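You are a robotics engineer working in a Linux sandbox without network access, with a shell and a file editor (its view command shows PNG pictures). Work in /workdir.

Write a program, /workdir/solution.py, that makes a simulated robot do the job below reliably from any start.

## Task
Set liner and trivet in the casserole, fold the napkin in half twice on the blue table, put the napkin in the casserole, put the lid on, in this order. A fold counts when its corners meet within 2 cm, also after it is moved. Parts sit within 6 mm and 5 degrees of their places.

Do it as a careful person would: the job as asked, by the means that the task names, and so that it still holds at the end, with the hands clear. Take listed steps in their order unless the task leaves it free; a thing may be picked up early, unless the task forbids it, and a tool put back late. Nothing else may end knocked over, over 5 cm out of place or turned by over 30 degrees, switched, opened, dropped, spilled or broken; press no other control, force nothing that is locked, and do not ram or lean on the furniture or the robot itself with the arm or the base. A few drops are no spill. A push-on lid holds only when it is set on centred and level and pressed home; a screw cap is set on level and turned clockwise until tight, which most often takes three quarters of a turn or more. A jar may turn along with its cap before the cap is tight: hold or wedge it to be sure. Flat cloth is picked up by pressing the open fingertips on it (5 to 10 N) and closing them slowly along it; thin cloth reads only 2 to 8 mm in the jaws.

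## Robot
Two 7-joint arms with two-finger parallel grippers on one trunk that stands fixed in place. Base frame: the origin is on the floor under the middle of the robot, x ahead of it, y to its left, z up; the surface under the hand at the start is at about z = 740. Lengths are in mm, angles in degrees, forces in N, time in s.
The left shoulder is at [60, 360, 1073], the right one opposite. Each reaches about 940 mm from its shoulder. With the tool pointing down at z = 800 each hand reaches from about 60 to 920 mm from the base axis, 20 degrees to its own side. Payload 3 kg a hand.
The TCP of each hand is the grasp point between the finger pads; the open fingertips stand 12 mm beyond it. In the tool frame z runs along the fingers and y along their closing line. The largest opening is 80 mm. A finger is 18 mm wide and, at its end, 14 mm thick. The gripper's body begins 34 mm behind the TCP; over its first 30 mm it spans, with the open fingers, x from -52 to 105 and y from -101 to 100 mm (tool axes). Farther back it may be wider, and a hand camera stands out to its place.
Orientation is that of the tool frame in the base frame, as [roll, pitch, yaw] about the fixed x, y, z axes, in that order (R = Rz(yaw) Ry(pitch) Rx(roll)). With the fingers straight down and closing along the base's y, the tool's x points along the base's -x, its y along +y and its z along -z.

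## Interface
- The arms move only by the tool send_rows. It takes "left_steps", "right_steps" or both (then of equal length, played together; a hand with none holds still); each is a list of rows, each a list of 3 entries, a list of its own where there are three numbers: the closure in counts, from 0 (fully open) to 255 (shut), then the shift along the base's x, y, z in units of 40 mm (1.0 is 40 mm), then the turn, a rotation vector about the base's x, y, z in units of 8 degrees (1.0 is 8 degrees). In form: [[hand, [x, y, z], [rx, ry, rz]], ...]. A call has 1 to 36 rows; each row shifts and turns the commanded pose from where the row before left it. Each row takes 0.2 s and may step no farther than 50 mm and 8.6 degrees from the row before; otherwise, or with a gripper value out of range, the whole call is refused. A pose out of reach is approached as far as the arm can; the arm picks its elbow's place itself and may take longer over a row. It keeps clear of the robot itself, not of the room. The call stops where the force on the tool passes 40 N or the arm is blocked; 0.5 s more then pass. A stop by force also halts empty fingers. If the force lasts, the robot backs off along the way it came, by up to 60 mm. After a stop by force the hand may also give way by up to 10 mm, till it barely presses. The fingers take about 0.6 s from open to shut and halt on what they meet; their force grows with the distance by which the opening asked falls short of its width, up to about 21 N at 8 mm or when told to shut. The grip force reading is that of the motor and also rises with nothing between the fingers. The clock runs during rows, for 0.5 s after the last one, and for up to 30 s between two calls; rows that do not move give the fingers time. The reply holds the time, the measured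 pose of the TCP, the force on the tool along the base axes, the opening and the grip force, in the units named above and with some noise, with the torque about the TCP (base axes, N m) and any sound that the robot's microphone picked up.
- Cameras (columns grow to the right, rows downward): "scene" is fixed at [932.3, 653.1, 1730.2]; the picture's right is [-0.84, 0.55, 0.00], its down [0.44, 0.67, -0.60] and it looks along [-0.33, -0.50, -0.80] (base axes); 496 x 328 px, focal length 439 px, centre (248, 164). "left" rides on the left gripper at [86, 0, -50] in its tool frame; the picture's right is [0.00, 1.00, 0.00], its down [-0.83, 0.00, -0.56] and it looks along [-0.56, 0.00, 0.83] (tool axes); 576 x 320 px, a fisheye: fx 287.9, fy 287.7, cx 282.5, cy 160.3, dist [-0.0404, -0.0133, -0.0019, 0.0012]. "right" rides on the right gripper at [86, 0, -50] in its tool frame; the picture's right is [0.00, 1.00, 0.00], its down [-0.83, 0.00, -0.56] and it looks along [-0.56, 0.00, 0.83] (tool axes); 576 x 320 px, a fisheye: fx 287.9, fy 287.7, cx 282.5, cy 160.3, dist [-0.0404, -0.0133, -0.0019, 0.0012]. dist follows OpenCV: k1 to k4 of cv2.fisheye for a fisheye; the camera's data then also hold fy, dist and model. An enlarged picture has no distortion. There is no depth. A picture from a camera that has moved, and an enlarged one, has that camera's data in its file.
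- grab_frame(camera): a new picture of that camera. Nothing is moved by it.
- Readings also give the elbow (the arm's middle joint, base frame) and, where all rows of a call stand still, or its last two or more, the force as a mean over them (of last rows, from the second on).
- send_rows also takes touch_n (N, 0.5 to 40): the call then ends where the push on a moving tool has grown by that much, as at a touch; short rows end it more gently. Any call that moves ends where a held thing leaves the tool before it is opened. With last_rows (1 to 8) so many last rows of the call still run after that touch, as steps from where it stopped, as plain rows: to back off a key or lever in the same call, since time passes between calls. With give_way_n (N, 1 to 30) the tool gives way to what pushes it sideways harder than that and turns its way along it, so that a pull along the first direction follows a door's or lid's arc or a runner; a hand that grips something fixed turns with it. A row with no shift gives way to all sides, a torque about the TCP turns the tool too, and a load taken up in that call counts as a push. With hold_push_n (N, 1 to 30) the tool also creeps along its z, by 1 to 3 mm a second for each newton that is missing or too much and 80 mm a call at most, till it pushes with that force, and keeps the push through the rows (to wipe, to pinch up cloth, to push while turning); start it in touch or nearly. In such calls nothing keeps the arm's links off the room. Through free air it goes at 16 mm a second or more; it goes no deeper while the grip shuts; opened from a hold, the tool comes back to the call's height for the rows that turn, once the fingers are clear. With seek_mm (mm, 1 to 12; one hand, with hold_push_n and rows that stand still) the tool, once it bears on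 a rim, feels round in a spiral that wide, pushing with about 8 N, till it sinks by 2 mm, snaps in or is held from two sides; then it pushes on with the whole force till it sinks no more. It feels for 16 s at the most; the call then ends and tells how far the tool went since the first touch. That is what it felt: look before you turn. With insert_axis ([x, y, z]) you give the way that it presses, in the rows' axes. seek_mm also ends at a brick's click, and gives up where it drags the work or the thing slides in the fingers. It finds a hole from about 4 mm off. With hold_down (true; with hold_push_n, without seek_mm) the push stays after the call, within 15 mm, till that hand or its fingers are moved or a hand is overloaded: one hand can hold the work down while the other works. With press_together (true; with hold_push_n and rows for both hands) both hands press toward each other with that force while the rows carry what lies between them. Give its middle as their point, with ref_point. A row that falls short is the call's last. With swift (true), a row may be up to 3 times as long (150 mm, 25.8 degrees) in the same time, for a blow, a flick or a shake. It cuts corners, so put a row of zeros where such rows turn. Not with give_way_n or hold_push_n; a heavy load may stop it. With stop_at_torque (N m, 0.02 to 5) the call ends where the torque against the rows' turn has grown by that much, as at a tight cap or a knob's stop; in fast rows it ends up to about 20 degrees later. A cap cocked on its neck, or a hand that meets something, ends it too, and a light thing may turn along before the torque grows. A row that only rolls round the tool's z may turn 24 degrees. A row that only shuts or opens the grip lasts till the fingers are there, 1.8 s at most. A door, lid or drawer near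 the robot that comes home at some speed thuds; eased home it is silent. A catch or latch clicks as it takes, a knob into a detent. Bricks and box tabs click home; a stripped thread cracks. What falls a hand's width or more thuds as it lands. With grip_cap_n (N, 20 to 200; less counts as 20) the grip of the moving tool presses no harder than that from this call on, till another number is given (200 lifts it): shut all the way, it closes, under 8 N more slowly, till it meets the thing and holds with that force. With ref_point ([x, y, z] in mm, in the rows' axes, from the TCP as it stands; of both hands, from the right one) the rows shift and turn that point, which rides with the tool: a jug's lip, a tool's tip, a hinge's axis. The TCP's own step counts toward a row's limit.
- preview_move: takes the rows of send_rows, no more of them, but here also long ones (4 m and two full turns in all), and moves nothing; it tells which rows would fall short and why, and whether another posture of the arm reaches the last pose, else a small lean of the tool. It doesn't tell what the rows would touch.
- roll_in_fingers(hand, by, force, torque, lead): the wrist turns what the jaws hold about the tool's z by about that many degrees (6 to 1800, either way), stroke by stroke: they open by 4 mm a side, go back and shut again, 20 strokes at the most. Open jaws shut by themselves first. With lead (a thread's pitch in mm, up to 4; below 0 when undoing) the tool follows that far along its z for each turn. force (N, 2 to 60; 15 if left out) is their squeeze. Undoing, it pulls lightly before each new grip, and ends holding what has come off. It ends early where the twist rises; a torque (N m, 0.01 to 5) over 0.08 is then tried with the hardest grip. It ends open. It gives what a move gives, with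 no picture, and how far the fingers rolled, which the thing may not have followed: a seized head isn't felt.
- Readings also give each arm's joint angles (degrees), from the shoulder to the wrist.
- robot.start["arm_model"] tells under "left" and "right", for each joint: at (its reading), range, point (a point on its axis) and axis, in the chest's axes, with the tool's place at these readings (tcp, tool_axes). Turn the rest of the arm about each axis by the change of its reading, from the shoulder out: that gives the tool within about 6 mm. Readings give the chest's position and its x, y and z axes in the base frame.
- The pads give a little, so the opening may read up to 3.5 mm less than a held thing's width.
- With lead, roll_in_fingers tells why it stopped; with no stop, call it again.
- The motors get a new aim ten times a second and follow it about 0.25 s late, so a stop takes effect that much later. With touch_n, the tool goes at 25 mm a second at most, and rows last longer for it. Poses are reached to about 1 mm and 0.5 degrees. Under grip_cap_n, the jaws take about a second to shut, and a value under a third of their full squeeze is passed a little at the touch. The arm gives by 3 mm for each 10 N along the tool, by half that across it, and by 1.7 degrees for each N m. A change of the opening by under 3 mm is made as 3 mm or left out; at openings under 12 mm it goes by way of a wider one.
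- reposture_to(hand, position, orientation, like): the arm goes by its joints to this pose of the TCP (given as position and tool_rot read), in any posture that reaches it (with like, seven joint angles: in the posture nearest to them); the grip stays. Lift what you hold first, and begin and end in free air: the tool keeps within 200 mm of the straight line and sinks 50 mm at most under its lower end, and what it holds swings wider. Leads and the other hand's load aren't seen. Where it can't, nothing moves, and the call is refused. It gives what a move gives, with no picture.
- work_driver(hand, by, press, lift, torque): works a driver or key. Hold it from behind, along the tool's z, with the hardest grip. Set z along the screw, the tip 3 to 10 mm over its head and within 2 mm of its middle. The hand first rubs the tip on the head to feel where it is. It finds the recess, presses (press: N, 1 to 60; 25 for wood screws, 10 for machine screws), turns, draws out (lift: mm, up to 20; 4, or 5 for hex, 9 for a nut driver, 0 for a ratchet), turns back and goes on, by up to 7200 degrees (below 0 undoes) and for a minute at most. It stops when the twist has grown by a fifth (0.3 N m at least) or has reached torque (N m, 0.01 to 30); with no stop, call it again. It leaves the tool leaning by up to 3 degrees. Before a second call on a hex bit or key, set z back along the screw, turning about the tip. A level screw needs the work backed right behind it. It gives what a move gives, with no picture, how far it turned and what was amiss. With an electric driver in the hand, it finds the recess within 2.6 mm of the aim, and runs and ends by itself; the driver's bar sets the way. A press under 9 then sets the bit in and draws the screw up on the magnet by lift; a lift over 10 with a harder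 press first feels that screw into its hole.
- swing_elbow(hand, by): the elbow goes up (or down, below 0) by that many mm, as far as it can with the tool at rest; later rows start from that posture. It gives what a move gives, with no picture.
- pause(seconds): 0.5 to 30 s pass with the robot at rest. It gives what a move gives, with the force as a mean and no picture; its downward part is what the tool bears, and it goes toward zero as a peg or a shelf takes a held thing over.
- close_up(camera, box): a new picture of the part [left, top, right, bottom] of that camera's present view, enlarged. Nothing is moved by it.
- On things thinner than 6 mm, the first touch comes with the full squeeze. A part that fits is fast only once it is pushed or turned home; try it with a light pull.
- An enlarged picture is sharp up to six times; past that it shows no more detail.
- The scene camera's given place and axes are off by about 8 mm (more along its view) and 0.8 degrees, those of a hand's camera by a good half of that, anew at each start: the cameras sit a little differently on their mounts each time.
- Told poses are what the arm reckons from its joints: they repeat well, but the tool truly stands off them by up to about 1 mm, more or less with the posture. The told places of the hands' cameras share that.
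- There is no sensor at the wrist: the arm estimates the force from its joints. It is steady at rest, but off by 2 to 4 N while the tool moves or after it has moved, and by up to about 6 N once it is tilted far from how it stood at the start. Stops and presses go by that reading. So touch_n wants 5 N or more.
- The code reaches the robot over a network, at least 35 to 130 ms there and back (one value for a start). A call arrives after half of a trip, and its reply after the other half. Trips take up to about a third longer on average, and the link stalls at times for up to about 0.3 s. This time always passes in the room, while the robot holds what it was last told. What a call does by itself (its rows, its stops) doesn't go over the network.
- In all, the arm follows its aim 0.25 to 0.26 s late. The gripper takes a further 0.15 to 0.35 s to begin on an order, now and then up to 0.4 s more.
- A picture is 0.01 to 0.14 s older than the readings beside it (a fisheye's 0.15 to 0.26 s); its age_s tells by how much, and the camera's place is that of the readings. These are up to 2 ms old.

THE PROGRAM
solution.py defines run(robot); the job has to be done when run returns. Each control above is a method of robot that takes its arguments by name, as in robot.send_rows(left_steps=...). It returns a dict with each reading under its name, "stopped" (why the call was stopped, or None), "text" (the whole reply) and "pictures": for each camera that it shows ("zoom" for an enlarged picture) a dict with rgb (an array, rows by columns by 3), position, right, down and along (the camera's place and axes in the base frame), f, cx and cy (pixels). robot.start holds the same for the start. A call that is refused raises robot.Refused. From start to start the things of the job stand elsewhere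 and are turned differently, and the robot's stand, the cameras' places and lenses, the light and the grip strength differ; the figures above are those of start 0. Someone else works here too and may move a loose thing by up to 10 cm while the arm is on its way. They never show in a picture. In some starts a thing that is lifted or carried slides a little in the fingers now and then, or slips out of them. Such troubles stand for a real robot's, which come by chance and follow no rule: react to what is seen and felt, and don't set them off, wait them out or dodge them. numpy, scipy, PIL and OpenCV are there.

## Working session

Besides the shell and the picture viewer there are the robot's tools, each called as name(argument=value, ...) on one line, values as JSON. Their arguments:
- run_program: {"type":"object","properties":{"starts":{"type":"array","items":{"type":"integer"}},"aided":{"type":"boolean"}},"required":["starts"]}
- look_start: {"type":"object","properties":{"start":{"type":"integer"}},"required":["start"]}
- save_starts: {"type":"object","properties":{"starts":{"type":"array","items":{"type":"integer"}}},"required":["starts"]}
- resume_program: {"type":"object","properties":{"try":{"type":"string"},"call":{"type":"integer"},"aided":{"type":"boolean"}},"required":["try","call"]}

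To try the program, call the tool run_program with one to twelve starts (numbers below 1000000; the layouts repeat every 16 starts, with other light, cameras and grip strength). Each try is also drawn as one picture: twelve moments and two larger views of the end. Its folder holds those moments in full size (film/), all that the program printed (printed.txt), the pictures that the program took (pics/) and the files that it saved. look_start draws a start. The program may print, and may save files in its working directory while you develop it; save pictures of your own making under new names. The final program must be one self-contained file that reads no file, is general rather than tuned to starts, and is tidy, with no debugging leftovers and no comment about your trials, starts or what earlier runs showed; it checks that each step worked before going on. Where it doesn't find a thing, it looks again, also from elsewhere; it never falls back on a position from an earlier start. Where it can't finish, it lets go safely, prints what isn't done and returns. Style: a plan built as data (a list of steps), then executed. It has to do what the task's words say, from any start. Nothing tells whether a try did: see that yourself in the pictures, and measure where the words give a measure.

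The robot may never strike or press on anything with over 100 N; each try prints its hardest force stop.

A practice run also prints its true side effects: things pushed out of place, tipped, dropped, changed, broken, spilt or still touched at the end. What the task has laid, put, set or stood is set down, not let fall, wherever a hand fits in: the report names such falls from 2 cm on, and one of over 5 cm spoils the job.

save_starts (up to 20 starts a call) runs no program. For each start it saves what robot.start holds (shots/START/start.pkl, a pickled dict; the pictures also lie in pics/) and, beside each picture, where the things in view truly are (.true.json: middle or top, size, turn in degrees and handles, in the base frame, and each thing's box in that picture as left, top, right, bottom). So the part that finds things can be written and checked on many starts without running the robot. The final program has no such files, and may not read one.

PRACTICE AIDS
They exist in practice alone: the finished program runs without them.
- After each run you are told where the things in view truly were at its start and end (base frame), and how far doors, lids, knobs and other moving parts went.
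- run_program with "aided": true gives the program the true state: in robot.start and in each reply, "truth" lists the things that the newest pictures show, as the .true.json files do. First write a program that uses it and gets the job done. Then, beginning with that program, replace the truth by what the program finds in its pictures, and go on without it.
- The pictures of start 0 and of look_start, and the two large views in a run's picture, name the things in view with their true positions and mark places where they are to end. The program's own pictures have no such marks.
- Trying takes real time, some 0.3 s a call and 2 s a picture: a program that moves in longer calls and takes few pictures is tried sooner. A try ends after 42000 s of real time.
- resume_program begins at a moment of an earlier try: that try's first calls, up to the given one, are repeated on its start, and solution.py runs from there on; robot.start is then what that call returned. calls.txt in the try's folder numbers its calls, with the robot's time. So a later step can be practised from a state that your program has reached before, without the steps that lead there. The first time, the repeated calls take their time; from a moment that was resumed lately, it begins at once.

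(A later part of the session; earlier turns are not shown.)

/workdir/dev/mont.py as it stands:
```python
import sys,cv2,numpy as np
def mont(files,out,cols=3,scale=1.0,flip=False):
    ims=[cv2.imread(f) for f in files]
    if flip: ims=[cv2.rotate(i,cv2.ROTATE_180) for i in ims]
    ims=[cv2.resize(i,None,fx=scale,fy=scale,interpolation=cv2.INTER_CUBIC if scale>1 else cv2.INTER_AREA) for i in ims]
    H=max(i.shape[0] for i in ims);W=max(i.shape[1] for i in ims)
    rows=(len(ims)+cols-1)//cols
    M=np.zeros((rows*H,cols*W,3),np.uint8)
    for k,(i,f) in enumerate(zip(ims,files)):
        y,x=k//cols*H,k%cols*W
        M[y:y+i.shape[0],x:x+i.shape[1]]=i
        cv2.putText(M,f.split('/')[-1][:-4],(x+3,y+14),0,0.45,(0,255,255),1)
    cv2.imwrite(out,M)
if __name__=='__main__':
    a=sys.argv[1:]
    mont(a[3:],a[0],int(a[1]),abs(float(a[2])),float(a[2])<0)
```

```bash
cd /workdir/runs; python3 /workdir/dev/mont.py /workdir/dev/m.png 3 1.0 040_start7/pics/221_right.png 040_start7/pics/232_left.png 040_start7/pics/323_right.png 040_start1/pics/216_right.png 040_start1/pics/227_left.png 040_start1/pics/247_left.png; sed -n '/== relay/,$p' 040_start1/log.txt | cut -c1-200 | head -12
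```

```text
  331 #185 == relay
  336 #187    posture right [ 340. -400. 1080.] [ -8. -52.  -0. 161.  -0.  71.  -8.] [-134. -333. 1334.] dt 3.4
  342 #189    posture left [ 487.   70. 1058.] [ 15.  -6.  26. 128. -29.  58. -78.] [  92.  313. 1395.] dt 3.5
  343 #191  cloth [525. 109.] line 45.5 234x127 box [-119.  118.  -65.   64.] own [[118,-63],[-120,-59],[-119,-64],[118,-65]] S 238 top 20.0
  348 #193    posture left [586. 231. 900.] [-57.  43.  73. 125. -53.  54. -86.] [ 253.  510. 1290.] dt 2.9
  353 #195    posture right [404.  46. 900.] [ 47.  12.   2. 131.  -1.  37.   5.] [ 157. -249. 1364.] dt 2.7
  365 #200  release [0. 0.]
  370 #203 !! trouble
  375 #205    posture right [ 340. -400. 1080.] [ -8. -51.  -0. 160.  -0.  71.  -8.] [-134. -334. 1335.] dt 2.7
  381 #207    posture left [ 487.   71. 1058.] [ 16.  -6.  26. 129. -29.  58. -78.] [  92.  314. 1395.] dt 3.0
  382 #209  cloth [526. 109.] line 45.1 236x126 box [-120.  118.  -64.   64.] own [[119,-62],[-120,-59],[-120,-64],[118,-64]] S 239 top 20.0
  387 #211    posture left [589. 230. 900.] [-57.  43.  74. 124. -53.  55. -86.] [ 255.  512. 1287.] dt 2.9
```

View /workdir/dev/m.png

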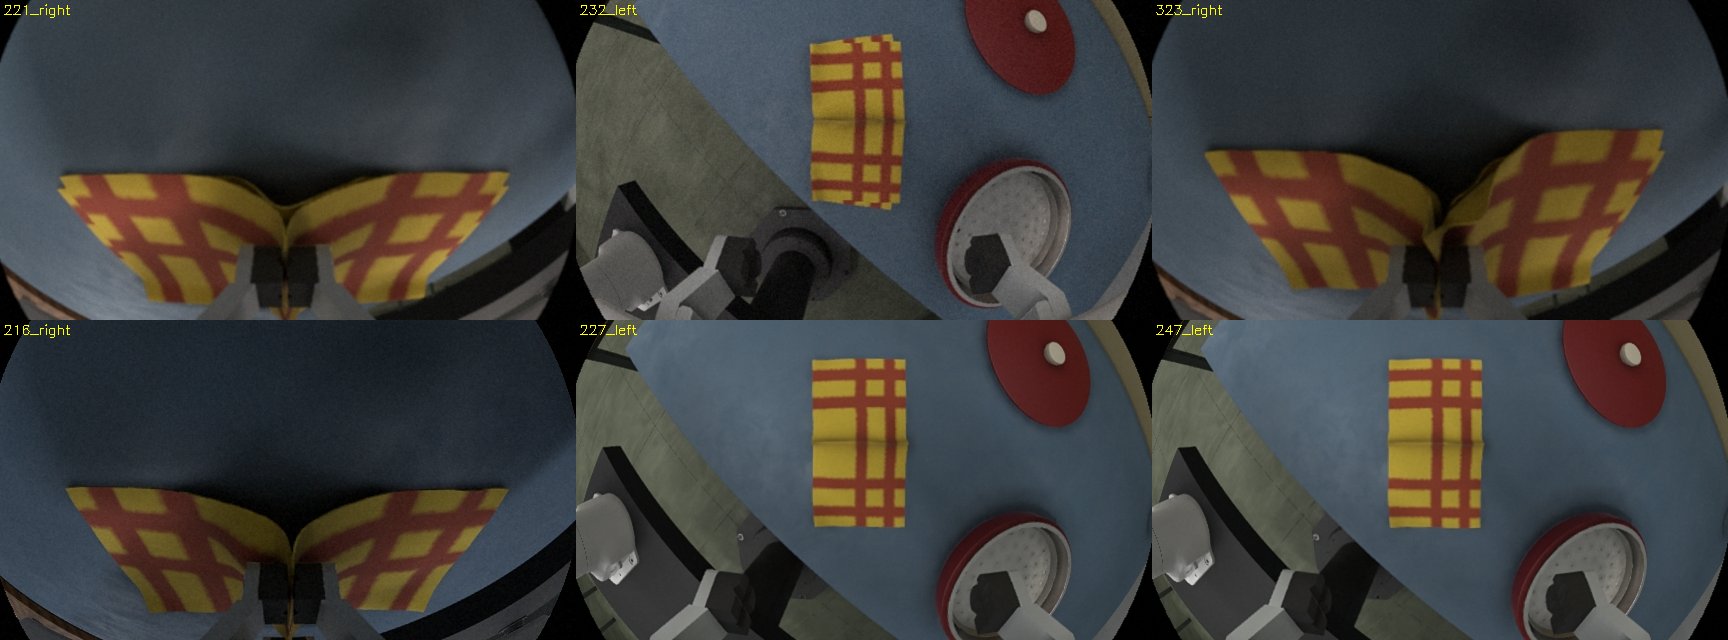

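```bash
cd /workdir/dev && ls && cat build.sh && wc -l src/*.py && cat src/a_motion.py
```

```text
all_left.png
all_right.png
all_scene.png
base.py
build.sh
cam.py
colstat.py
counter
exp13.py
fs.py
kin.py
kin2.py
kin3.py
kin4.py
last.sh
lg.sh
lib.py
m.png
m2.png
meas.py
mont.py
out.sh
p2.py
post.py
rl.py
src
src_031
src_034
src_038
st.py
sum.py
t1.py
t2.py
t3.py
t4.py
t5.py
t6.py
tr.py
#!/bin/bash
cd /workdir/dev/src
cat a_motion.py b_vision.py c_eyes.py d_job.py > /workdir/solution.py
if [ "$1" = dev ]; then cat z_dev.py $2 >> /workdir/solution.py; fi
python3 -m pyflakes /workdir/solution.py 2>/dev/null | head; python3 -c "import ast;ast.parse(open('/workdir/solution.py').read())"; wc -l /workdir/solution.py
   284 src/a_motion.py
   255 src/b_vision.py
   128 src/c_eyes.py
   495 src/d_job.py
    48 src/x_elbow.py
   253 src/x_exp.py
    18 src/x_res.py
   131 src/x_run.py
   115 src/x_run25.py
    51 src/y_lay.py
    15 src/y_lid.py
    55 src/y_p2.py
    22 src/y_pinch.py
    14 src/y_re.py
    21 src/y_rim.py
    76 src/y_stress.py
   103 src/z_dev.py
  2084 total
"""Line a casserole with liner and trivet, fold a napkin twice, lay it in and put the lid on.

Lengths are in mm and angles in degrees, in the robot's base frame.
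"""
from collections import namedtuple
from itertools import cycle

import cv2
import numpy as np
from scipy import ndimage
from scipy.optimize import least_squares
from scipy.spatial.transform import Rotation

HANDS = ('left', 'right')
SIDE = {'left': 1, 'right': -1}
TABLE_Z = 740.0
CLEAR_Z = 900.0
FINGERTIP = 12.0
UP = np.array([0.0, 0.0, 1.0])
TOOL_DOWN = np.diag([-1.0, 1.0, -1.0])
PARKING = {'left': np.array([320.0, 480.0, 1080.0]), 'right': np.array([340.0, -400.0, 1080.0])}

# How the joints change as the upper arm swings the elbow outward while the tool stays.
ELBOW_OUT = np.array([-0.9, 0.5, 1.0, 0.0, -0.7, 0.0, 0.5])


class Trouble(Exception):
    """A step did not go as it should."""


# ---------------------------------------------------------------- geometry

def turn(axis, angle):
    return Rotation.from_rotvec(np.asarray(axis, float) * angle, degrees=True).as_matrix()


def heading(angle):
    return np.array([np.cos(np.radians(angle)), np.sin(np.radians(angle)), 0.0])


def bearing(vector):
    return np.degrees(np.arctan2(vector[1], vector[0]))


def at(point, z):
    return np.array([point[0], point[1], z], float)


def unit(vector):
    return vector / np.linalg.norm(vector)


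def swing(a, b):
    """The smallest turn that takes the direction a to the direction b."""
    axis = np.cross(a, b)
    sine = np.linalg.norm(axis)
    return turn(axis / (sine + 1e-12), np.degrees(np.arctan2(sine, a @ b)))


def apart(a, b):
    """Distance in the table's plane."""
    return np.linalg.norm(np.asarray(a)[..., :2] - np.asarray(b)[..., :2], axis=-1)


def tool(yaw, lean=0.0, tilt=0.0):
    """Fingers down; lean moves the wrist to the camera's side, tilt along the closing line."""
    return turn(UP, yaw) @ turn([1, 0, 0], -tilt) @ turn([0, 1, 0], -lean) @ TOOL_DOWN


def yaw_of(hand, rot):
    """The tool's yaw, within the range that this hand's wrist can turn through."""
    middle = -SIDE[hand] * 65
    return middle + (bearing(rot[:, 1]) - 90 - middle + 180) % 360 - 180


def other(hand):
    return 'left' if hand == 'right' else 'right'


def nearer_hand(point):
    return 'left' if point[1] > 0 else 'right'


def shoulder(hand):
    return np.array([60.0, SIDE[hand] * 360.0, 1073.0])


def facing(point):
    """The line along which the two hands stand side by side at point with the arms well apart."""
    return 90 + np.mean([bearing(point - shoulder(hand)) for hand in HANDS])


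def reach_left(hand, position, rot):
    """How much farther the arm could stretch with the tool in this pose."""
    axis = rot[:, 2]
    arm = position - 207 * axis - shoulder(hand)
    along = arm @ axis
    across = np.sqrt((arm ** 2).sum(-1) - along ** 2) - 88
    return 715 - np.hypot(along, across)


def uncramped(hand, position, rot):
    """The pose, moved out from the shoulder if the arm would be tightly folded in it."""
    outward = unit(at(position - shoulder(hand), 0))
    return position + outward * max(reach_left(hand, position, rot) - 360, 0), rot


class Pair(namedtuple('Pair', 'x y z line gap lean tilt', defaults=[0, 0])):
    """Both hands back to back on one crease.

    line is the bearing from the right hand to the left one. Cloth is drawn toward
    line + 90, and tilt lets the wrists lead that way.
    """

    @property
    def ahead(self):
        return heading(self.line + 90)

    def shifted(self, ahead=0.0, up=0.0, **changes):
        x, y, z = np.array(self[:3]) + self.ahead * ahead + UP * up
        return self._replace(x=x, y=y, z=z)._replace(**changes)

    def about(self, spot):
        return self._replace(x=self.x + spot[0], y=self.y + spot[1])

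    def poses(self):
        half = heading(self.line) * self.gap / 2
        return {'left': (np.array(self[:3]) + half, tool(self.line - 180, self.lean, -self.tilt)),
                'right': (np.array(self[:3]) - half, tool(self.line, self.lean, self.tilt))}


# ---------------------------------------------------------------- motion

class Arms:
    """Moves the hands by poses and tells where a move did not end as asked."""

    def __init__(self, robot):
        self.robot = robot
        self.state = robot.start
        self.closure = dict.fromkeys(HANDS, 0)

    def pose(self, hand):
        rot = Rotation.from_euler('xyz', self.state[hand + '_tool_rot'], degrees=True)
        return np.array(self.state[hand + '_position'], float), rot.as_matrix()

    def width(self, hand):
        return self.state[hand + '_grip_width']

    def set_opening(self, hand, opening):
        self.closure[hand] = int(round(255 * (1 - opening / 80)))

    def send(self, rows, **options):
        self.state = self.robot.send_rows(**{h + '_steps': r for h, r in rows.items()}, **options)
        return self.state['stopped']

    def still_row(self, hand):
        return [self.closure[hand], [0, 0, 0], [0, 0, 0]]

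    def grip(self, hands, opening):
        for hand in hands:
            self.set_opening(hand, opening)
        return self.send({hand: [self.still_row(hand)] * 5 for hand in hands})

    def miss(self, entry):
        """How far the hands are from the poses of entry, a degree counting as 1.5 mm."""
        misses = []
        for hand, (position, rot) in entry.items():
            now, now_rot = self.pose(hand)
            twist = np.degrees(Rotation.from_matrix(rot @ now_rot.T).magnitude())
            misses += [np.linalg.norm(position - now), 1.5 * twist]
        return max(misses)

    def rows_through(self, path):
        rows = {}
        for hand in path[0]:
            poses = [self.pose(hand)] + [entry[hand] for entry in path]
            rows[hand] = []
            for (p0, r0), (p1, r1) in zip(poses, poses[1:]):
                spin = Rotation.from_matrix(r1 @ r0.T).as_rotvec(degrees=True)
                count = int(max(np.linalg.norm(p1 - p0) / 49, np.linalg.norm(spin) / 8.5)) + 1
                row = [self.closure[hand], ((p1 - p0) / 40 / count).tolist(), (spin / 8 / count).tolist()]
                rows[hand] += [row] * count
        length = max(map(len, rows.values()))
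        return {hand: (r + [self.still_row(hand)] * length)[:min(length, 36)] for hand, r in rows.items()}

    def follow(self, path, **options):
        """Plays the entries {hand: pose} of path, one a row; returns why it stopped, if it did."""
        shortfalls = 0
        while path:
            part = path[:34]
            stopped = self.send(self.rows_through(part), **options)
            if stopped and 'other arm' not in stopped:
                return stopped
            misses = [self.miss(entry) for entry in part]
            if misses[-1] < 4.5:
                path = path[34:]
                continue
            shortfalls += 1
            if shortfalls > 9:
                return 'a hand cannot get to its pose'
            path = path[min(np.argmin(misses) + shortfalls // 3, len(part) - 1):]
        return None

    def line_to(self, goals, step):
        legs, count = {}, 1
        for hand, (position, rot) in goals.items():
            start, start_rot = self.pose(hand)
            yaw = yaw_of(hand, rot) - yaw_of(hand, start_rot)
            rest = Rotation.from_matrix(turn(UP, -yaw) @ rot @ start_rot.T).as_rotvec(degrees=True)
            legs[hand] = start, start_rot, position - start, yaw, rest
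            count = max(count, np.linalg.norm(position - start) / step,
                        (abs(yaw) + np.linalg.norm(rest)) / 8)
        return [{hand: (start + shift * s, turn(UP, yaw * s) @ turn(rest, s) @ start_rot)
                 for hand, (start, start_rot, shift, yaw, rest) in legs.items()}
                for s in np.linspace(0, 1, int(np.ceil(count)) + 1)[1:]]

    def move_all(self, goals, step=30.0, **options):
        stopped = self.follow(self.line_to(goals, step), **options)
        if stopped:
            raise Trouble(stopped)

    def move(self, hand, position, rot=None, step=30.0, **options):
        self.move_all({hand: (position, self.pose(hand)[1] if rot is None else rot)}, step, **options)

    def travel(self, hand, position, rot, opening, swivel=0):
        """Takes an empty hand up and through free air to a pose, with the elbow up and swung out by swivel."""
        self.raise_to(hand, CLEAR_Z)
        if abs(self.width(hand) - opening) > 3:
            self.grip([hand], opening)
        slew = -SIDE[hand] * bearing(position - shoulder(hand))
        like = np.array([slew, 15, 0, 100, 0, 65, slew + SIDE[hand] * yaw_of(hand, rot)]) + swivel * ELBOW_OUT
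        try:
            self.state = self.robot.reposture_to(
                hand=hand, position=position.tolist(), like=like.tolist(),
                orientation=Rotation.from_matrix(rot).as_euler('xyz', degrees=True).tolist())
        except self.robot.Refused:
            self.follow(self.line_to({hand: (position, rot)}, 45))

    def raise_to(self, hand, z, step=20.0):
        position = self.pose(hand)[0]
        if position[2] < z - 1:
            self.move(hand, at(position, z), step=step)

    def feel_down(self, hand, z, step=4.0):
        """Lowers the hand to z; tells whether it touched something on the way."""
        position, rot = self.pose(hand)
        return bool(self.follow(self.line_to({hand: (at(position, z), rot)}, step), touch_n=6))

    def drag(self, hand, shift, push):
        """Presses the fingertips on what is right under them and shifts them sideways."""
        count = round(np.linalg.norm(shift) / 5)
        row = [self.closure[hand], (shift / 40 / count).tolist(), [0, 0, 0]]
        self.send({hand: [self.still_row(hand)] * 6 + [row] * count}, hold_push_n=push)

    def move_pair(self, keys, step=8.0):
        """Takes both hands through the given Pairs, the first of which is where they stand."""
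        path = []
        for a, b in zip(keys, keys[1:]):
            change = np.subtract(b, a)
            arc = np.radians(abs(change[3])) * a.gap / 2
            count = max(1, (np.linalg.norm(change[:3]) + arc) / step, np.abs(change[[3, 5, 6]]).sum() / 4)
            path += [Pair(*(np.array(a) + change * s)).poses()
                     for s in np.linspace(0, 1, int(np.ceil(count)) + 1)[1:]]
        stopped = self.follow(path)
        if stopped:
            raise Trouble(stopped)

    def slide_jaws(self, openings, shift=(0, 0, 0), hands=HANDS, **options):
        """Takes the jaws through these openings, one a row, while the hands shift."""
        rows = {hand: [] for hand in hands}
        for opening in openings:
            for hand in hands:
                self.set_opening(hand, opening)
                rows[hand].append([self.closure[hand], (np.divide(shift, 40 * len(openings))).tolist(), [0, 0, 0]])
        self.send(rows, **options)

    def park(self, hand):
        if np.linalg.norm(self.pose(hand)[0] - PARKING[hand]) > 20:
            self.travel(hand, PARKING[hand], tool(0), 80)

    def make_way(self, hand, spot):
        """Parks the other hand if it is near the spot that this one is going to."""
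        if apart(self.pose(other(hand))[0], spot) < 450:
            self.park(other(hand))
```

```bash
cd /workdir/dev && cat src/d_job.py
```

```text
# ---------------------------------------------------------------- rigid parts

def rim_grips(bearing, yaw, tilt, radius, depth):
    """Grips on a rim, given for the left hand, each as (offset from its middle, tool, tool to carry it with)."""
    def grips(hand, centre):
        side = SIDE[hand]
        for angle in (0, 25, -25, 50, -50, 75, -75):
            offset = heading(side * bearing + angle) * radius - UP * depth
            yield offset, tool(side * yaw + angle, 0, side * tilt), tool(side * yaw)
    return grips


def knob_grips(hand, centre):
    """Grips on the lid's knob, with the wrist leaning ever more toward the shoulder."""
    for lean in range(20, 42, 2):
        rot = tool(bearing(centre - shoulder(hand)) - 180 * SIDE[hand], -lean)
        yield UP * 27, rot, rot


# How a part is set in: into what, the height of its rim once it is seated, the rim that shows
# it to be so, the grips to choose from, the jaws' opening before, on and after the part, and how
# far it may still be above its seat when the hand touches down. The liner and the trivet leave no
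# room for a finger beside them, so the outer fingertip comes down on the rim below. The trivet
# hangs tilted for that, with its far side close to the liner's floor.
Setting = namedtuple('Setting', 'part into seat mark grips opening held release drop')
LINER_IN = Setting(LINER, CASSEROLE, TABLE_Z + 62, LINER, rim_grips(180, -90, 0, 108.5, 10), 33, (1, 6), 12, 25)
TRIVET_IN = Setting(TRIVET, LINER, TABLE_Z + 32, TRIVET, rim_grips(90, 0, 12, 102, 2.5), 33, (1, 6), 17, 32)
LID_ON = Setting(LID, LINER, TABLE_Z + 64, KNOB, knob_grips, 70, (33, 42), 70, 7)


class Setter:
    """Picks up a round part and sets it in or on the casserole."""

    def __init__(self, arms, eyes, setting):
        self.arms, self.eyes, self.setting, self.part = arms, eyes, setting, setting.part
        self.hand = self.picked_at = self.in_hand = self.carrying = self.brought_to = None

    def run(self):
        if self.brought_to is not None and self.seated():
            return
        place = self.eyes.locate_rim(self.setting.into)
        self.pick(*self.within_reach())
        try:
            self.lift()
            ring = self.align(place)
            self.brought_to = place
            self.lower(ring)
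        except Trouble:
            self.put_back()
            raise
        self.let_go()
        if not self.seated():
            raise Trouble(f'the {self.part.name} is not seated')

    def holds(self):
        least, most = self.setting.held
        return least < self.arms.width(self.hand) < most

    def expected_ring(self):
        position, rot = self.arms.pose(self.hand)
        return Ring(position + rot @ self.in_hand.centre, rot @ self.in_hand.normal)

    def note_ring(self, ring):
        position, rot = self.arms.pose(self.hand)
        self.in_hand = Ring((ring.centre - position) @ rot, ring.normal @ rot)

    def within_reach(self):
        """The part's place and the first grip on it that the nearer hand can get to."""
        for _ in range(3):
            centre = self.eyes.locate_rim(self.part)
            self.hand = nearer_hand(centre)
            for grip in self.setting.grips(self.hand, centre):
                if reach_left(self.hand, centre + grip[0], grip[1]) > 12:
                    return centre, *grip
            self.draw_near(centre)
        raise Trouble(f'the {self.part.name} is out of reach')

    def draw_near(self, centre):
        """Slides the part toward the shoulder, with the fingertips pressed on its near side."""
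        arms, hand = self.arms, self.hand
        home = bearing(shoulder(hand) - centre)
        ways = [50 * heading(home + angle) for angle in (0, 20, -20, 40, -40, 60, -60)]
        shift = max(ways, key=lambda way: min(apart(centre + way, self.eyes.places[CASSEROLE]), 265))
        spot = centre + unit(shift) * (self.part.radius - 35)
        rot = tool(home + 180 - 180 * SIDE[hand], -20)
        arms.make_way(hand, spot)
        arms.travel(hand, at(spot, CLEAR_Z), rot, 30)
        arms.move(hand, spot + UP * 50)
        if arms.feel_down(hand, centre[2] + 5, 2.5):
            arms.drag(hand, shift, 9)
        arms.raise_to(hand, centre[2] + 70, 10)
        self.eyes.places[self.part] = centre + shift

    def pick(self, centre, offset, rot, carrying):
        self.carrying = carrying
        arms, hand = self.arms, self.hand
        self.picked_at = centre + offset, rot
        arms.make_way(hand, centre)
        arms.travel(hand, at(centre + offset, CLEAR_Z), rot, self.setting.opening)
        arms.move(hand, centre + offset + UP * 55, rot)
        now = find_level_rim(self.eyes.views([hand])[0], self.part, centre, support=0.15)
        if (now is None or apart(now, centre) > 8) and not self.eyes.seen_twice(self.part, centre):
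            raise Trouble(f'the {self.part.name} has been moved')
        arms.feel_down(hand, centre[2] + offset[2])
        if arms.pose(hand)[0][2] > centre[2] + offset[2] + 3:
            raise Trouble(f'the fingers landed on the {self.part.name}')
        arms.grip([hand], 0)
        if not self.holds():
            raise Trouble(f'the fingers missed the {self.part.name}')
        self.note_ring(Ring(centre))

    def lift(self):
        self.arms.raise_to(self.hand, self.picked_at[0][2] + 30, 5)
        self.arms.raise_to(self.hand, CLEAR_Z - 15, 12)

    def bring(self, goal):
        """Moves the hand so that the part's rim comes to goal."""
        (position, rot), ring = self.arms.pose(self.hand), self.expected_ring()
        correction = swing(ring.normal, goal.normal)
        self.arms.move(self.hand, goal.centre + correction @ (position - ring.centre), correction @ rot, 8)

    def align(self, place):
        """Holds the part right over its place, as seen by the other hand."""
        normal = self.carrying @ self.in_hand.normal
        sag = self.part.radius * np.linalg.norm(normal[:2])
        goal = Ring(place + UP * (20 + sag) + normal * self.part.height, normal)
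        self.arms.make_way(self.hand, place)
        if not self.holds():
            raise Trouble(f'the {self.part.name} has slipped out')
        self.arms.move(self.hand, goal.centre - self.carrying @ self.in_hand.centre, self.carrying, 20)
        for _ in range(4):
            views = self.eyes.look_from_side(other(self.hand), (goal.centre + place) / 2)
            foot, _ = match_outline(views[0], CASSEROLE_FOOT, Ring(at(place, TABLE_Z + 5)), 110)
            if apart(foot.centre, place) > 9:
                raise Trouble('the casserole has been moved')
            ring, support = fit_loose_rim(views, self.part, self.expected_ring())
            if support < 0.35 or not self.holds():
                raise Trouble(f'the {self.part.name} is not where the hand should hold it')
            self.note_ring(ring)
            self.bring(goal)
            if np.linalg.norm(ring.centre - goal.centre) < 3 and np.linalg.norm(ring.normal - normal) < 0.025:
                return goal
        raise Trouble(f'the {self.part.name} keeps sliding in the fingers')

    def lower(self, ring):
        seated = self.setting.seat + self.arms.pose(self.hand)[0][2] - ring.centre[2]
        if not self.arms.feel_down(self.hand, seated + self.setting.drop + 6):
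            self.arms.feel_down(self.hand, seated - 10, 1.5)
        if self.holds() and self.expected_ring().centre[2] > self.setting.seat + self.setting.drop:
            raise Trouble(f'the {self.part.name} caught on the way down')

    def let_go(self):
        """Eases off what the fingers have touched, opens them and lifts the hand."""
        arms, hand = self.arms, self.hand
        eased = arms.pose(hand)[0] + UP
        for _ in range(3):
            arms.move(hand, eased, step=4)
            if not arms.grip([hand], self.setting.release):
                break
        arms.raise_to(hand, eased[2] + 30, 8)
        arms.raise_to(hand, CLEAR_Z)

    def put_back(self):
        """Sets the part, if it is still held, down where it was taken from."""
        if self.holds():
            position, rot = self.picked_at
            self.arms.raise_to(self.hand, CLEAR_Z - 15, 10)
            self.arms.move(self.hand, at(position, CLEAR_Z - 15), rot, 20)
            self.arms.feel_down(self.hand, position[2])
            self.let_go()

    def seated(self):
        """Looks whether the part sits level and centred in its seat."""
        eyes, mark, hand = self.eyes, self.setting.mark, nearer_hand(self.brought_to)
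        seat = at(self.brought_to, self.setting.seat + mark.height - self.part.height)
        view = eyes.look_down(hand, seat, 330, -60 * SIDE[hand])
        ring, support = fit_level_rim(view, mark, seat)
        if support < 0.5 or apart(ring.centre, seat) > 5 or (self.part is TRIVET and count_holes(view, seat) < 9):
            return False
        eyes.top[self.part], eyes.places[self.part] = self.setting.seat, at(ring.centre, self.setting.seat)
        eyes.places[CASSEROLE] = at(seat, eyes.top[CASSEROLE])
        return True


# ---------------------------------------------------------------- the napkin

HAND_BODY = np.array([[x, y, -34] for x in (-52, 35) for y in (-101, -50, 0, 50, 101)]
                     + [[x, y, -34] for x in (70, 105) for y in (-45, 0, 45)], float)
TOUCH_Z = CLOTH_Z + FINGERTIP
TRIVET_FLOOR = TRIVET_IN.seat - 15


def rectangle(line, width, behind, ahead):
    return np.array([heading(line) * u + heading(line + 90) * v
                     for u in np.linspace(-width / 2, width / 2, 7) for v in np.linspace(-behind, ahead, 5)])


# A fold pinches up the cloth's middle line with both hands, lifts it till the halves hang side
# by side, and draws it down along the table. A Fold holds the cloth's width and length before
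# it, the hands' place at the pinch, the jaws' openings to try there and the push, the least that
# each hand's jaws read with all layers between them, the hands' way down and the room that the
# cloth takes meanwhile, both about the spot where it comes to lie, and the hands' next place.
Fold = namedtuple('Fold', 'size pinch openings push thickness way step footprint then')
FIRST_PINCH = Pair(0, 0, TOUCH_Z, 90, 170)
SECOND_PINCH = Pair(0, 0, TOUCH_Z, 135, 100, 8)
FIRST_END = Pair(0, 0, TOUCH_Z + 5, 45, 166).shifted(45)
SECOND_END = Pair(0, 0, TOUCH_Z + 12, 100, 98, 8, 22).shifted(45)
FIRST_FOLD = Fold((260, 260), FIRST_PINCH, (38, 42, 35), 8, {'left': 1.2, 'right': 1.2},
                  [FIRST_END.shifted(-162, 126), FIRST_END], 10,
                  rectangle(FIRST_END.line, 262, 116, 66), SECOND_PINCH)
SECOND_FOLD = Fold((130, 260), SECOND_PINCH, (41, 44, 38), 10, {'left': 1.4, 'right': 2.45},
                   [SECOND_END.shifted(*key) for key in ((-192, 118), (-102, 84), (-32, 18), (0, 0))], 7,
                   rectangle(SECOND_END.line, 134, 136, 100), SECOND_END.shifted(10, tilt=0))
CRUMPLED = 7.2

# The elbows are swung out while the hands work side by side, which keeps the wrists apart.
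SWIVEL = {'left': 65, 'right': 30}
RIDGE_LIFT = 24.0
SCOOP_TILT = 10.0

# How far a fingertip is slipped under the folded napkin and how high it lifts the crease, try by try.
SCOOPS = [(15, 11), (19, 15), (12, 8)]

# The hands' way into the casserole, as (ahead, up, tilt) from the trivet's middle. The hem is let
# down behind the casserole and drawn in over its rim, so that all layers trail and none turns under.
OVER_THE_RIM = [(-146, 178, 24), (-146, 128, 24), (-90, 126, 22), (-55, 102, 18), (-25, 68, 15),
                (0, 47, 15), (23, 34, 15), (48, 24, 15)]


class Folder:
    """Folds the napkin and lays it in the casserole, with both hands."""

    def __init__(self, arms, eyes):
        self.arms, self.eyes = arms, eyes
        self.openings = {fold.size: cycle(fold.openings) for fold in (FIRST_FOLD, SECOND_FOLD)}
        self.scoops = cycle(SCOOPS)
        self.lifted_for = None
        self.stowed_at = None

    def room(self, spots, footprint, poses):
        """For each spot, the least margin that cloth and hands have about it."""
        casserole, lid = self.eyes.places[CASSEROLE], self.eyes.places[LID]
        cloth = spots[:, None] + footprint
        margins = [apart(cloth, casserole).min(1) - CASSEROLE.radius, apart(cloth, lid).min(1) - LID.radius,
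                   cloth[..., 0].min(1) - self.eyes.table_edge + 15]
        for hand, (position, rot) in poses:
            body = spots[:, None] + position + HAND_BODY @ rot.T
            margins += [reach_left(hand, spots + position, rot),
                        np.where(body[..., 2] < TABLE_Z + 72, apart(body, casserole) - CASSEROLE.radius, np.inf).min(1),
                        np.where(body[..., 2] < TABLE_Z + 56, apart(body, lid) - 20, np.inf).min(1)]
        return np.min(margins, axis=0)

    def free_spot(self, fold, near):
        spots = grid(np.array([600.0, 0, 0]), 400, 5).reshape(-1, 3)
        poses = [pose for pair in (*fold.way, fold.then) for pose in pair.poses().items()]
        return spots[np.argmax(np.minimum(self.room(spots, fold.footprint, poses), 35) - 0.03 * apart(spots, near))]

    def with_room(self, pair, height=400):
        """The cloth's outline, after sliding it to where both hands can get at it if need be."""
        for _ in range(3):
            cloth = self.eyes.locate_cloth(pair.line, height)
            footprint = rectangle(cloth.line, cloth.width - 20, cloth.length / 2 - 10, cloth.length / 2 - 10)
            shifts = np.array([heading(cloth.line + 90 * k) * d for d in (0, *range(30, 120, 5)) for k in range(4)])
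            room = self.room(at(cloth.centre, 0) + shifts, footprint, pair._replace(line=cloth.line).poses().items())
            shift = shifts[np.argmax(np.minimum(room, 18) - 0.02 * apart(shifts, [0, 0]))]
            if room[0] > 8 or not shift.any():
                return cloth
            self.slide(cloth, shift)
        raise Trouble('there is no room for the hands at the napkin')

    def slide(self, cloth, shift):
        """Draws the cloth over the table by pressing two fingertips on its leading edge."""
        arms, way, hand = self.arms, unit(shift), nearer_hand(cloth.centre)
        along = abs(way @ heading(cloth.line)) > 0.7
        spot = cloth.centre + way * ((cloth.width if along else cloth.length) / 2 - 30)
        rot = tool(cloth.line - 90 * (not along) - 180 * (hand == 'left' and along))
        arms.make_way(hand, spot)
        arms.travel(hand, at(spot, CLEAR_Z), rot, 80)
        arms.move(hand, at(spot, TOUCH_Z + 5), rot, 12)
        arms.drag(hand, shift, 6)
        arms.raise_to(hand, TOUCH_Z + 45, 10)
        self.eyes.places[NAPKIN] = cloth.centre + shift

    def come_down(self, pair, opening):
        """Brings the hands together high up, and down to pair."""
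        wide = pair._replace(gap=260, z=CLEAR_Z, tilt=0)
        closer = pair._replace(gap=max(pair.gap, 150), z=TABLE_Z + 95)
        for hand in sorted(HANDS, key=lambda hand: apart(self.arms.pose(hand)[0], pair)):
            self.arms.travel(hand, *uncramped(hand, *wide.poses()[hand]), opening, SWIVEL[hand])
        self.arms.move_all(closer.poses(), 12)
        self.arms.move_pair([closer, pair._replace(z=TABLE_Z + 60), pair], 6)

    def extent(self, line):
        """How far the cloth reaches behind, ahead and outside of the right hand's fingers."""
        view, position = self.eyes.views(['right'])[0], self.arms.pose('right')[0]
        return *cloth_ends(view, position, line), cloth_ends(view, position, line - 90)[0]

    def still_there(self, cloth, pair):
        """Whether the cloth lies under the fingers as it was seen from above, or was seen so twice."""
        behind, ahead, outside = self.extent(pair.line)
        margin = (self.arms.pose('right')[0] - cloth.centre) @ heading(pair.line) + cloth.width / 2
        as_seen = abs(ahead - behind) < 9 and abs(behind + ahead - cloth.length) < 30 and abs(outside - margin) < 10
        return as_seen or self.eyes.seen_twice(NAPKIN, cloth.centre)

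    def loose_hands(self, fold):
        """The hands that do not hold all layers flat between their jaws."""
        return [hand for hand in HANDS if not fold.thickness[hand] < self.arms.width(hand) < CRUMPLED]

    def pinch(self, pair, fold, opening):
        """Gathers the cloth between the fingertips and lifts the ridge; a bad gather is smoothed out."""
        arms, lifted = self.arms, pair.shifted(up=RIDGE_LIFT)
        arms.slide_jaws([opening] * 8, hold_push_n=fold.push)
        arms.slide_jaws([*range(opening - 4, 12, -4), 0, 0, 0], hold_push_n=fold.push)
        arms.move_pair([pair, lifted], 4)
        behind, ahead, _ = self.extent(pair.line)
        if self.loose_hands(fold) or abs(ahead - behind) > 14:
            arms.move_pair([lifted, pair.shifted(up=4)], 4)
            arms.slide_jaws([0] * 6, hold_push_n=fold.push)
            arms.slide_jaws(range(14, opening + 6, 4), hold_push_n=fold.push)
            arms.slide_jaws([opening + 4] * 3, UP * 16)
            raise Trouble('the pinch did not gather all layers evenly')

    def carry(self, keys, step):
        """Takes the held cloth through keys; where the arms cannot, they lower it as far as it goes."""
        try:
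            self.arms.move_pair(keys, step)
        except Trouble:
            poses = {hand: self.arms.pose(hand) for hand in HANDS}
            low = {hand: (at(position, min(position[2], TOUCH_Z + 12)), rot) for hand, (position, rot) in poses.items()}
            self.arms.follow(self.arms.line_to(low, 5), touch_n=6)
            raise

    def release(self, pair):
        """Opens the jaws and takes the hands up and away from the crease."""
        self.arms.grip(HANDS, 30)
        off = pair.shifted(15, 40)
        self.arms.move_pair([pair, off])
        self.arms.move_pair([off, off._replace(z=CLEAR_Z, tilt=0, gap=pair.gap + 100)], 25)

    def folded(self, fold):
        return self.eyes.locate_cloth(fold.then.line).measures(130, fold.size[0])

    def fold(self, fold):
        if self.lifted_for is fold and self.folded(fold):
            return
        cloth = self.with_room(fold.pinch)
        if not cloth.measures(*fold.size):
            raise Trouble('the napkin does not lie as it should for this fold')
        spot = self.free_spot(fold, cloth.centre)
        pair = fold.pinch.about(cloth.centre + 3 * heading(cloth.line))._replace(line=cloth.line)
        opening = next(self.openings[fold.size])
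        self.come_down(pair.shifted(up=6), opening)
        if not self.still_there(cloth, pair):
            raise Trouble('the napkin has been moved')
        self.pinch(pair, fold, opening)
        self.lifted_for, self.eyes.places[NAPKIN] = fold, at(spot, CLOTH_Z)
        way = [key.about(spot) for key in fold.way]
        held = pair.shifted(up=RIDGE_LIFT, gap=way[0].gap)
        self.carry([held, held._replace(z=TOUCH_Z + 132), way[0]], 10)
        self.carry(way, fold.step)
        self.release(way[-1])
        if not self.folded(fold):
            raise Trouble('the corners do not meet')

    def scoop(self, cloth, fold):
        """Slips a fingertip of each hand under the crease of this fold and grips it."""
        ahead = heading(cloth.line + 90)
        sine, cosine = np.sin(np.radians(SCOOP_TILT)), np.cos(np.radians(SCOOP_TILT))
        closing, fingers = ahead * cosine - UP * sine, -ahead * sine - UP * cosine
        crease = at(cloth.centre + ahead * cloth.length / 2, CLOTH_Z + 14 * sine)

        def front_tip_at(forward, up, opening):
            position = crease + ahead * forward + UP * up - closing * opening / 2 - fingers * FINGERTIP
            return Pair(*position, cloth.line, fold.way[-1].gap, fold.way[-1].lean, SCOOP_TILT)

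        depth, lift = next(self.scoops)
        before, under, shut = front_tip_at(6, 0, 60), front_tip_at(-depth, lift, 60), front_tip_at(-depth - 8, lift, 4)
        self.come_down(before, 60)
        self.arms.move_pair([before, front_tip_at(-5, 0, 60), under], 3)
        self.arms.slide_jaws([*range(54, 11, -6), 0, 0], np.subtract(shut[:3], under[:3]))
        self.arms.slide_jaws([0] * 3)
        if self.loose_hands(fold):
            self.release(shut)
            raise Trouble('the fingers did not get the whole crease')
        return shut

    def bring_over_casserole(self, pair):
        """Carries the napkin to hang over the casserole; gives the hands' place at the trivet's middle."""
        place, high = self.eyes.places[LINER], TRIVET_FLOOR + FINGERTIP + 185
        hanging = pair.shifted(-70, tilt=0, z=high)
        self.carry([pair, pair.shifted(-10, 20), hanging._replace(z=TABLE_Z + 145), hanging], 10)
        for _ in range(3):
            middle = Pair(*place[:2], TRIVET_FLOOR + FINGERTIP, facing(place), pair.gap, pair.lean)
            above = middle.shifted(-68, z=high, tilt=10)
            self.carry([hanging, above], 15)
            now = find_level_rim(self.eyes.views(['right'])[0], LINER, place, support=0.3)
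            if now is None or apart(now, place) < 6:
                break
            hanging, place = above, now
        return middle, above

    def lay_in_casserole(self):
        self.eyes.locate_rim(LINER)
        cloth = self.with_room(SECOND_FOLD.then, 300)
        if not cloth.measures(130, 130):
            raise Trouble('the napkin does not lie folded')
        middle, above = self.bring_over_casserole(self.scoop(cloth, SECOND_FOLD))
        way = [middle.shifted(ahead, up, tilt=tilt) for ahead, up, tilt in OVER_THE_RIM]
        self.carry([above, *way], 7)
        self.stowed_at = middle
        self.eyes.top[NAPKIN] = TRIVET_FLOOR + 8
        self.eyes.places[NAPKIN] = at(middle, self.eyes.top[NAPKIN])
        self.release(way[-1])

    def stow(self):
        if self.stowed_at is None:
            self.lay_in_casserole()
        cloth = self.eyes.locate_cloth(self.stowed_at.line, 330)
        if apart(cloth.centre, self.stowed_at) > 25 or not cloth.measures(130, 130):
            raise Trouble('the napkin does not lie folded in the casserole')


# ---------------------------------------------------------------- the plan

class Job:
    """The actions that the plan's steps name."""

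    def __init__(self, robot):
        self.arms = Arms(robot)
        self.eyes = Eyes(self.arms)
        self.folder = Folder(self.arms, self.eyes)
        self.setters = {}

    def find(self, *parts):
        self.eyes.survey(*parts)

    def calibrate(self, hand):
        self.eyes.calibrate(hand)

    def set_in(self, setting):
        self.setters.setdefault(setting.part, Setter(self.arms, self.eyes, setting)).run()

    def fold(self, fold):
        self.folder.fold(fold)

    def stow(self):
        self.folder.stow()

    def clear_hands(self):
        """Lets go of whatever the fingers are on and lifts both hands clear."""
        shut = [hand for hand in HANDS if self.arms.width(hand) < 25]
        if shut:
            self.arms.grip(shut, 30)
        low = {hand: self.arms.pose(hand) for hand in HANDS if self.arms.pose(hand)[0][2] < CLEAR_Z - 5}
        if low:
            self.arms.follow(self.arms.line_to({h: (at(p, CLEAR_Z), rot) for h, (p, rot) in low.items()}, 12))


Step = namedtuple('Step', 'title action arguments tries')
PLAN = [
    Step('find the things', Job.find, (CASSEROLE, LINER, TRIVET, LID, NAPKIN), 2),
    Step('calibrate the left camera', Job.calibrate, ('left',), 4),
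    Step('calibrate the right camera', Job.calibrate, ('right',), 4),
    Step('set the liner in the casserole', Job.set_in, (LINER_IN,), 6),
    Step('set the trivet in the liner', Job.set_in, (TRIVET_IN,), 6),
    Step('fold the napkin in half', Job.fold, (FIRST_FOLD,), 6),
    Step('fold the napkin in half again', Job.fold, (SECOND_FOLD,), 8),
    Step('put the napkin in the casserole', Job.stow, (), 7),
    Step('put the lid on', Job.set_in, (LID_ON,), 6),
]


def carry_out(job, step):
    for _ in range(step.tries):
        try:
            step.action(job, *step.arguments)
            return True
        except (Trouble, job.arms.robot.Refused) as trouble:
            print(f'{step.title}: {trouble}')
            job.clear_hands()
    return False


def run(robot):
    job = Job(robot)
    for number, step in enumerate(PLAN):
        if not carry_out(job, step):
            print('Not done:', '; '.join(left.title for left in PLAN[number:]))
            break
    else:
        print('Done.')
    for hand in HANDS:
        job.arms.park(hand)
```

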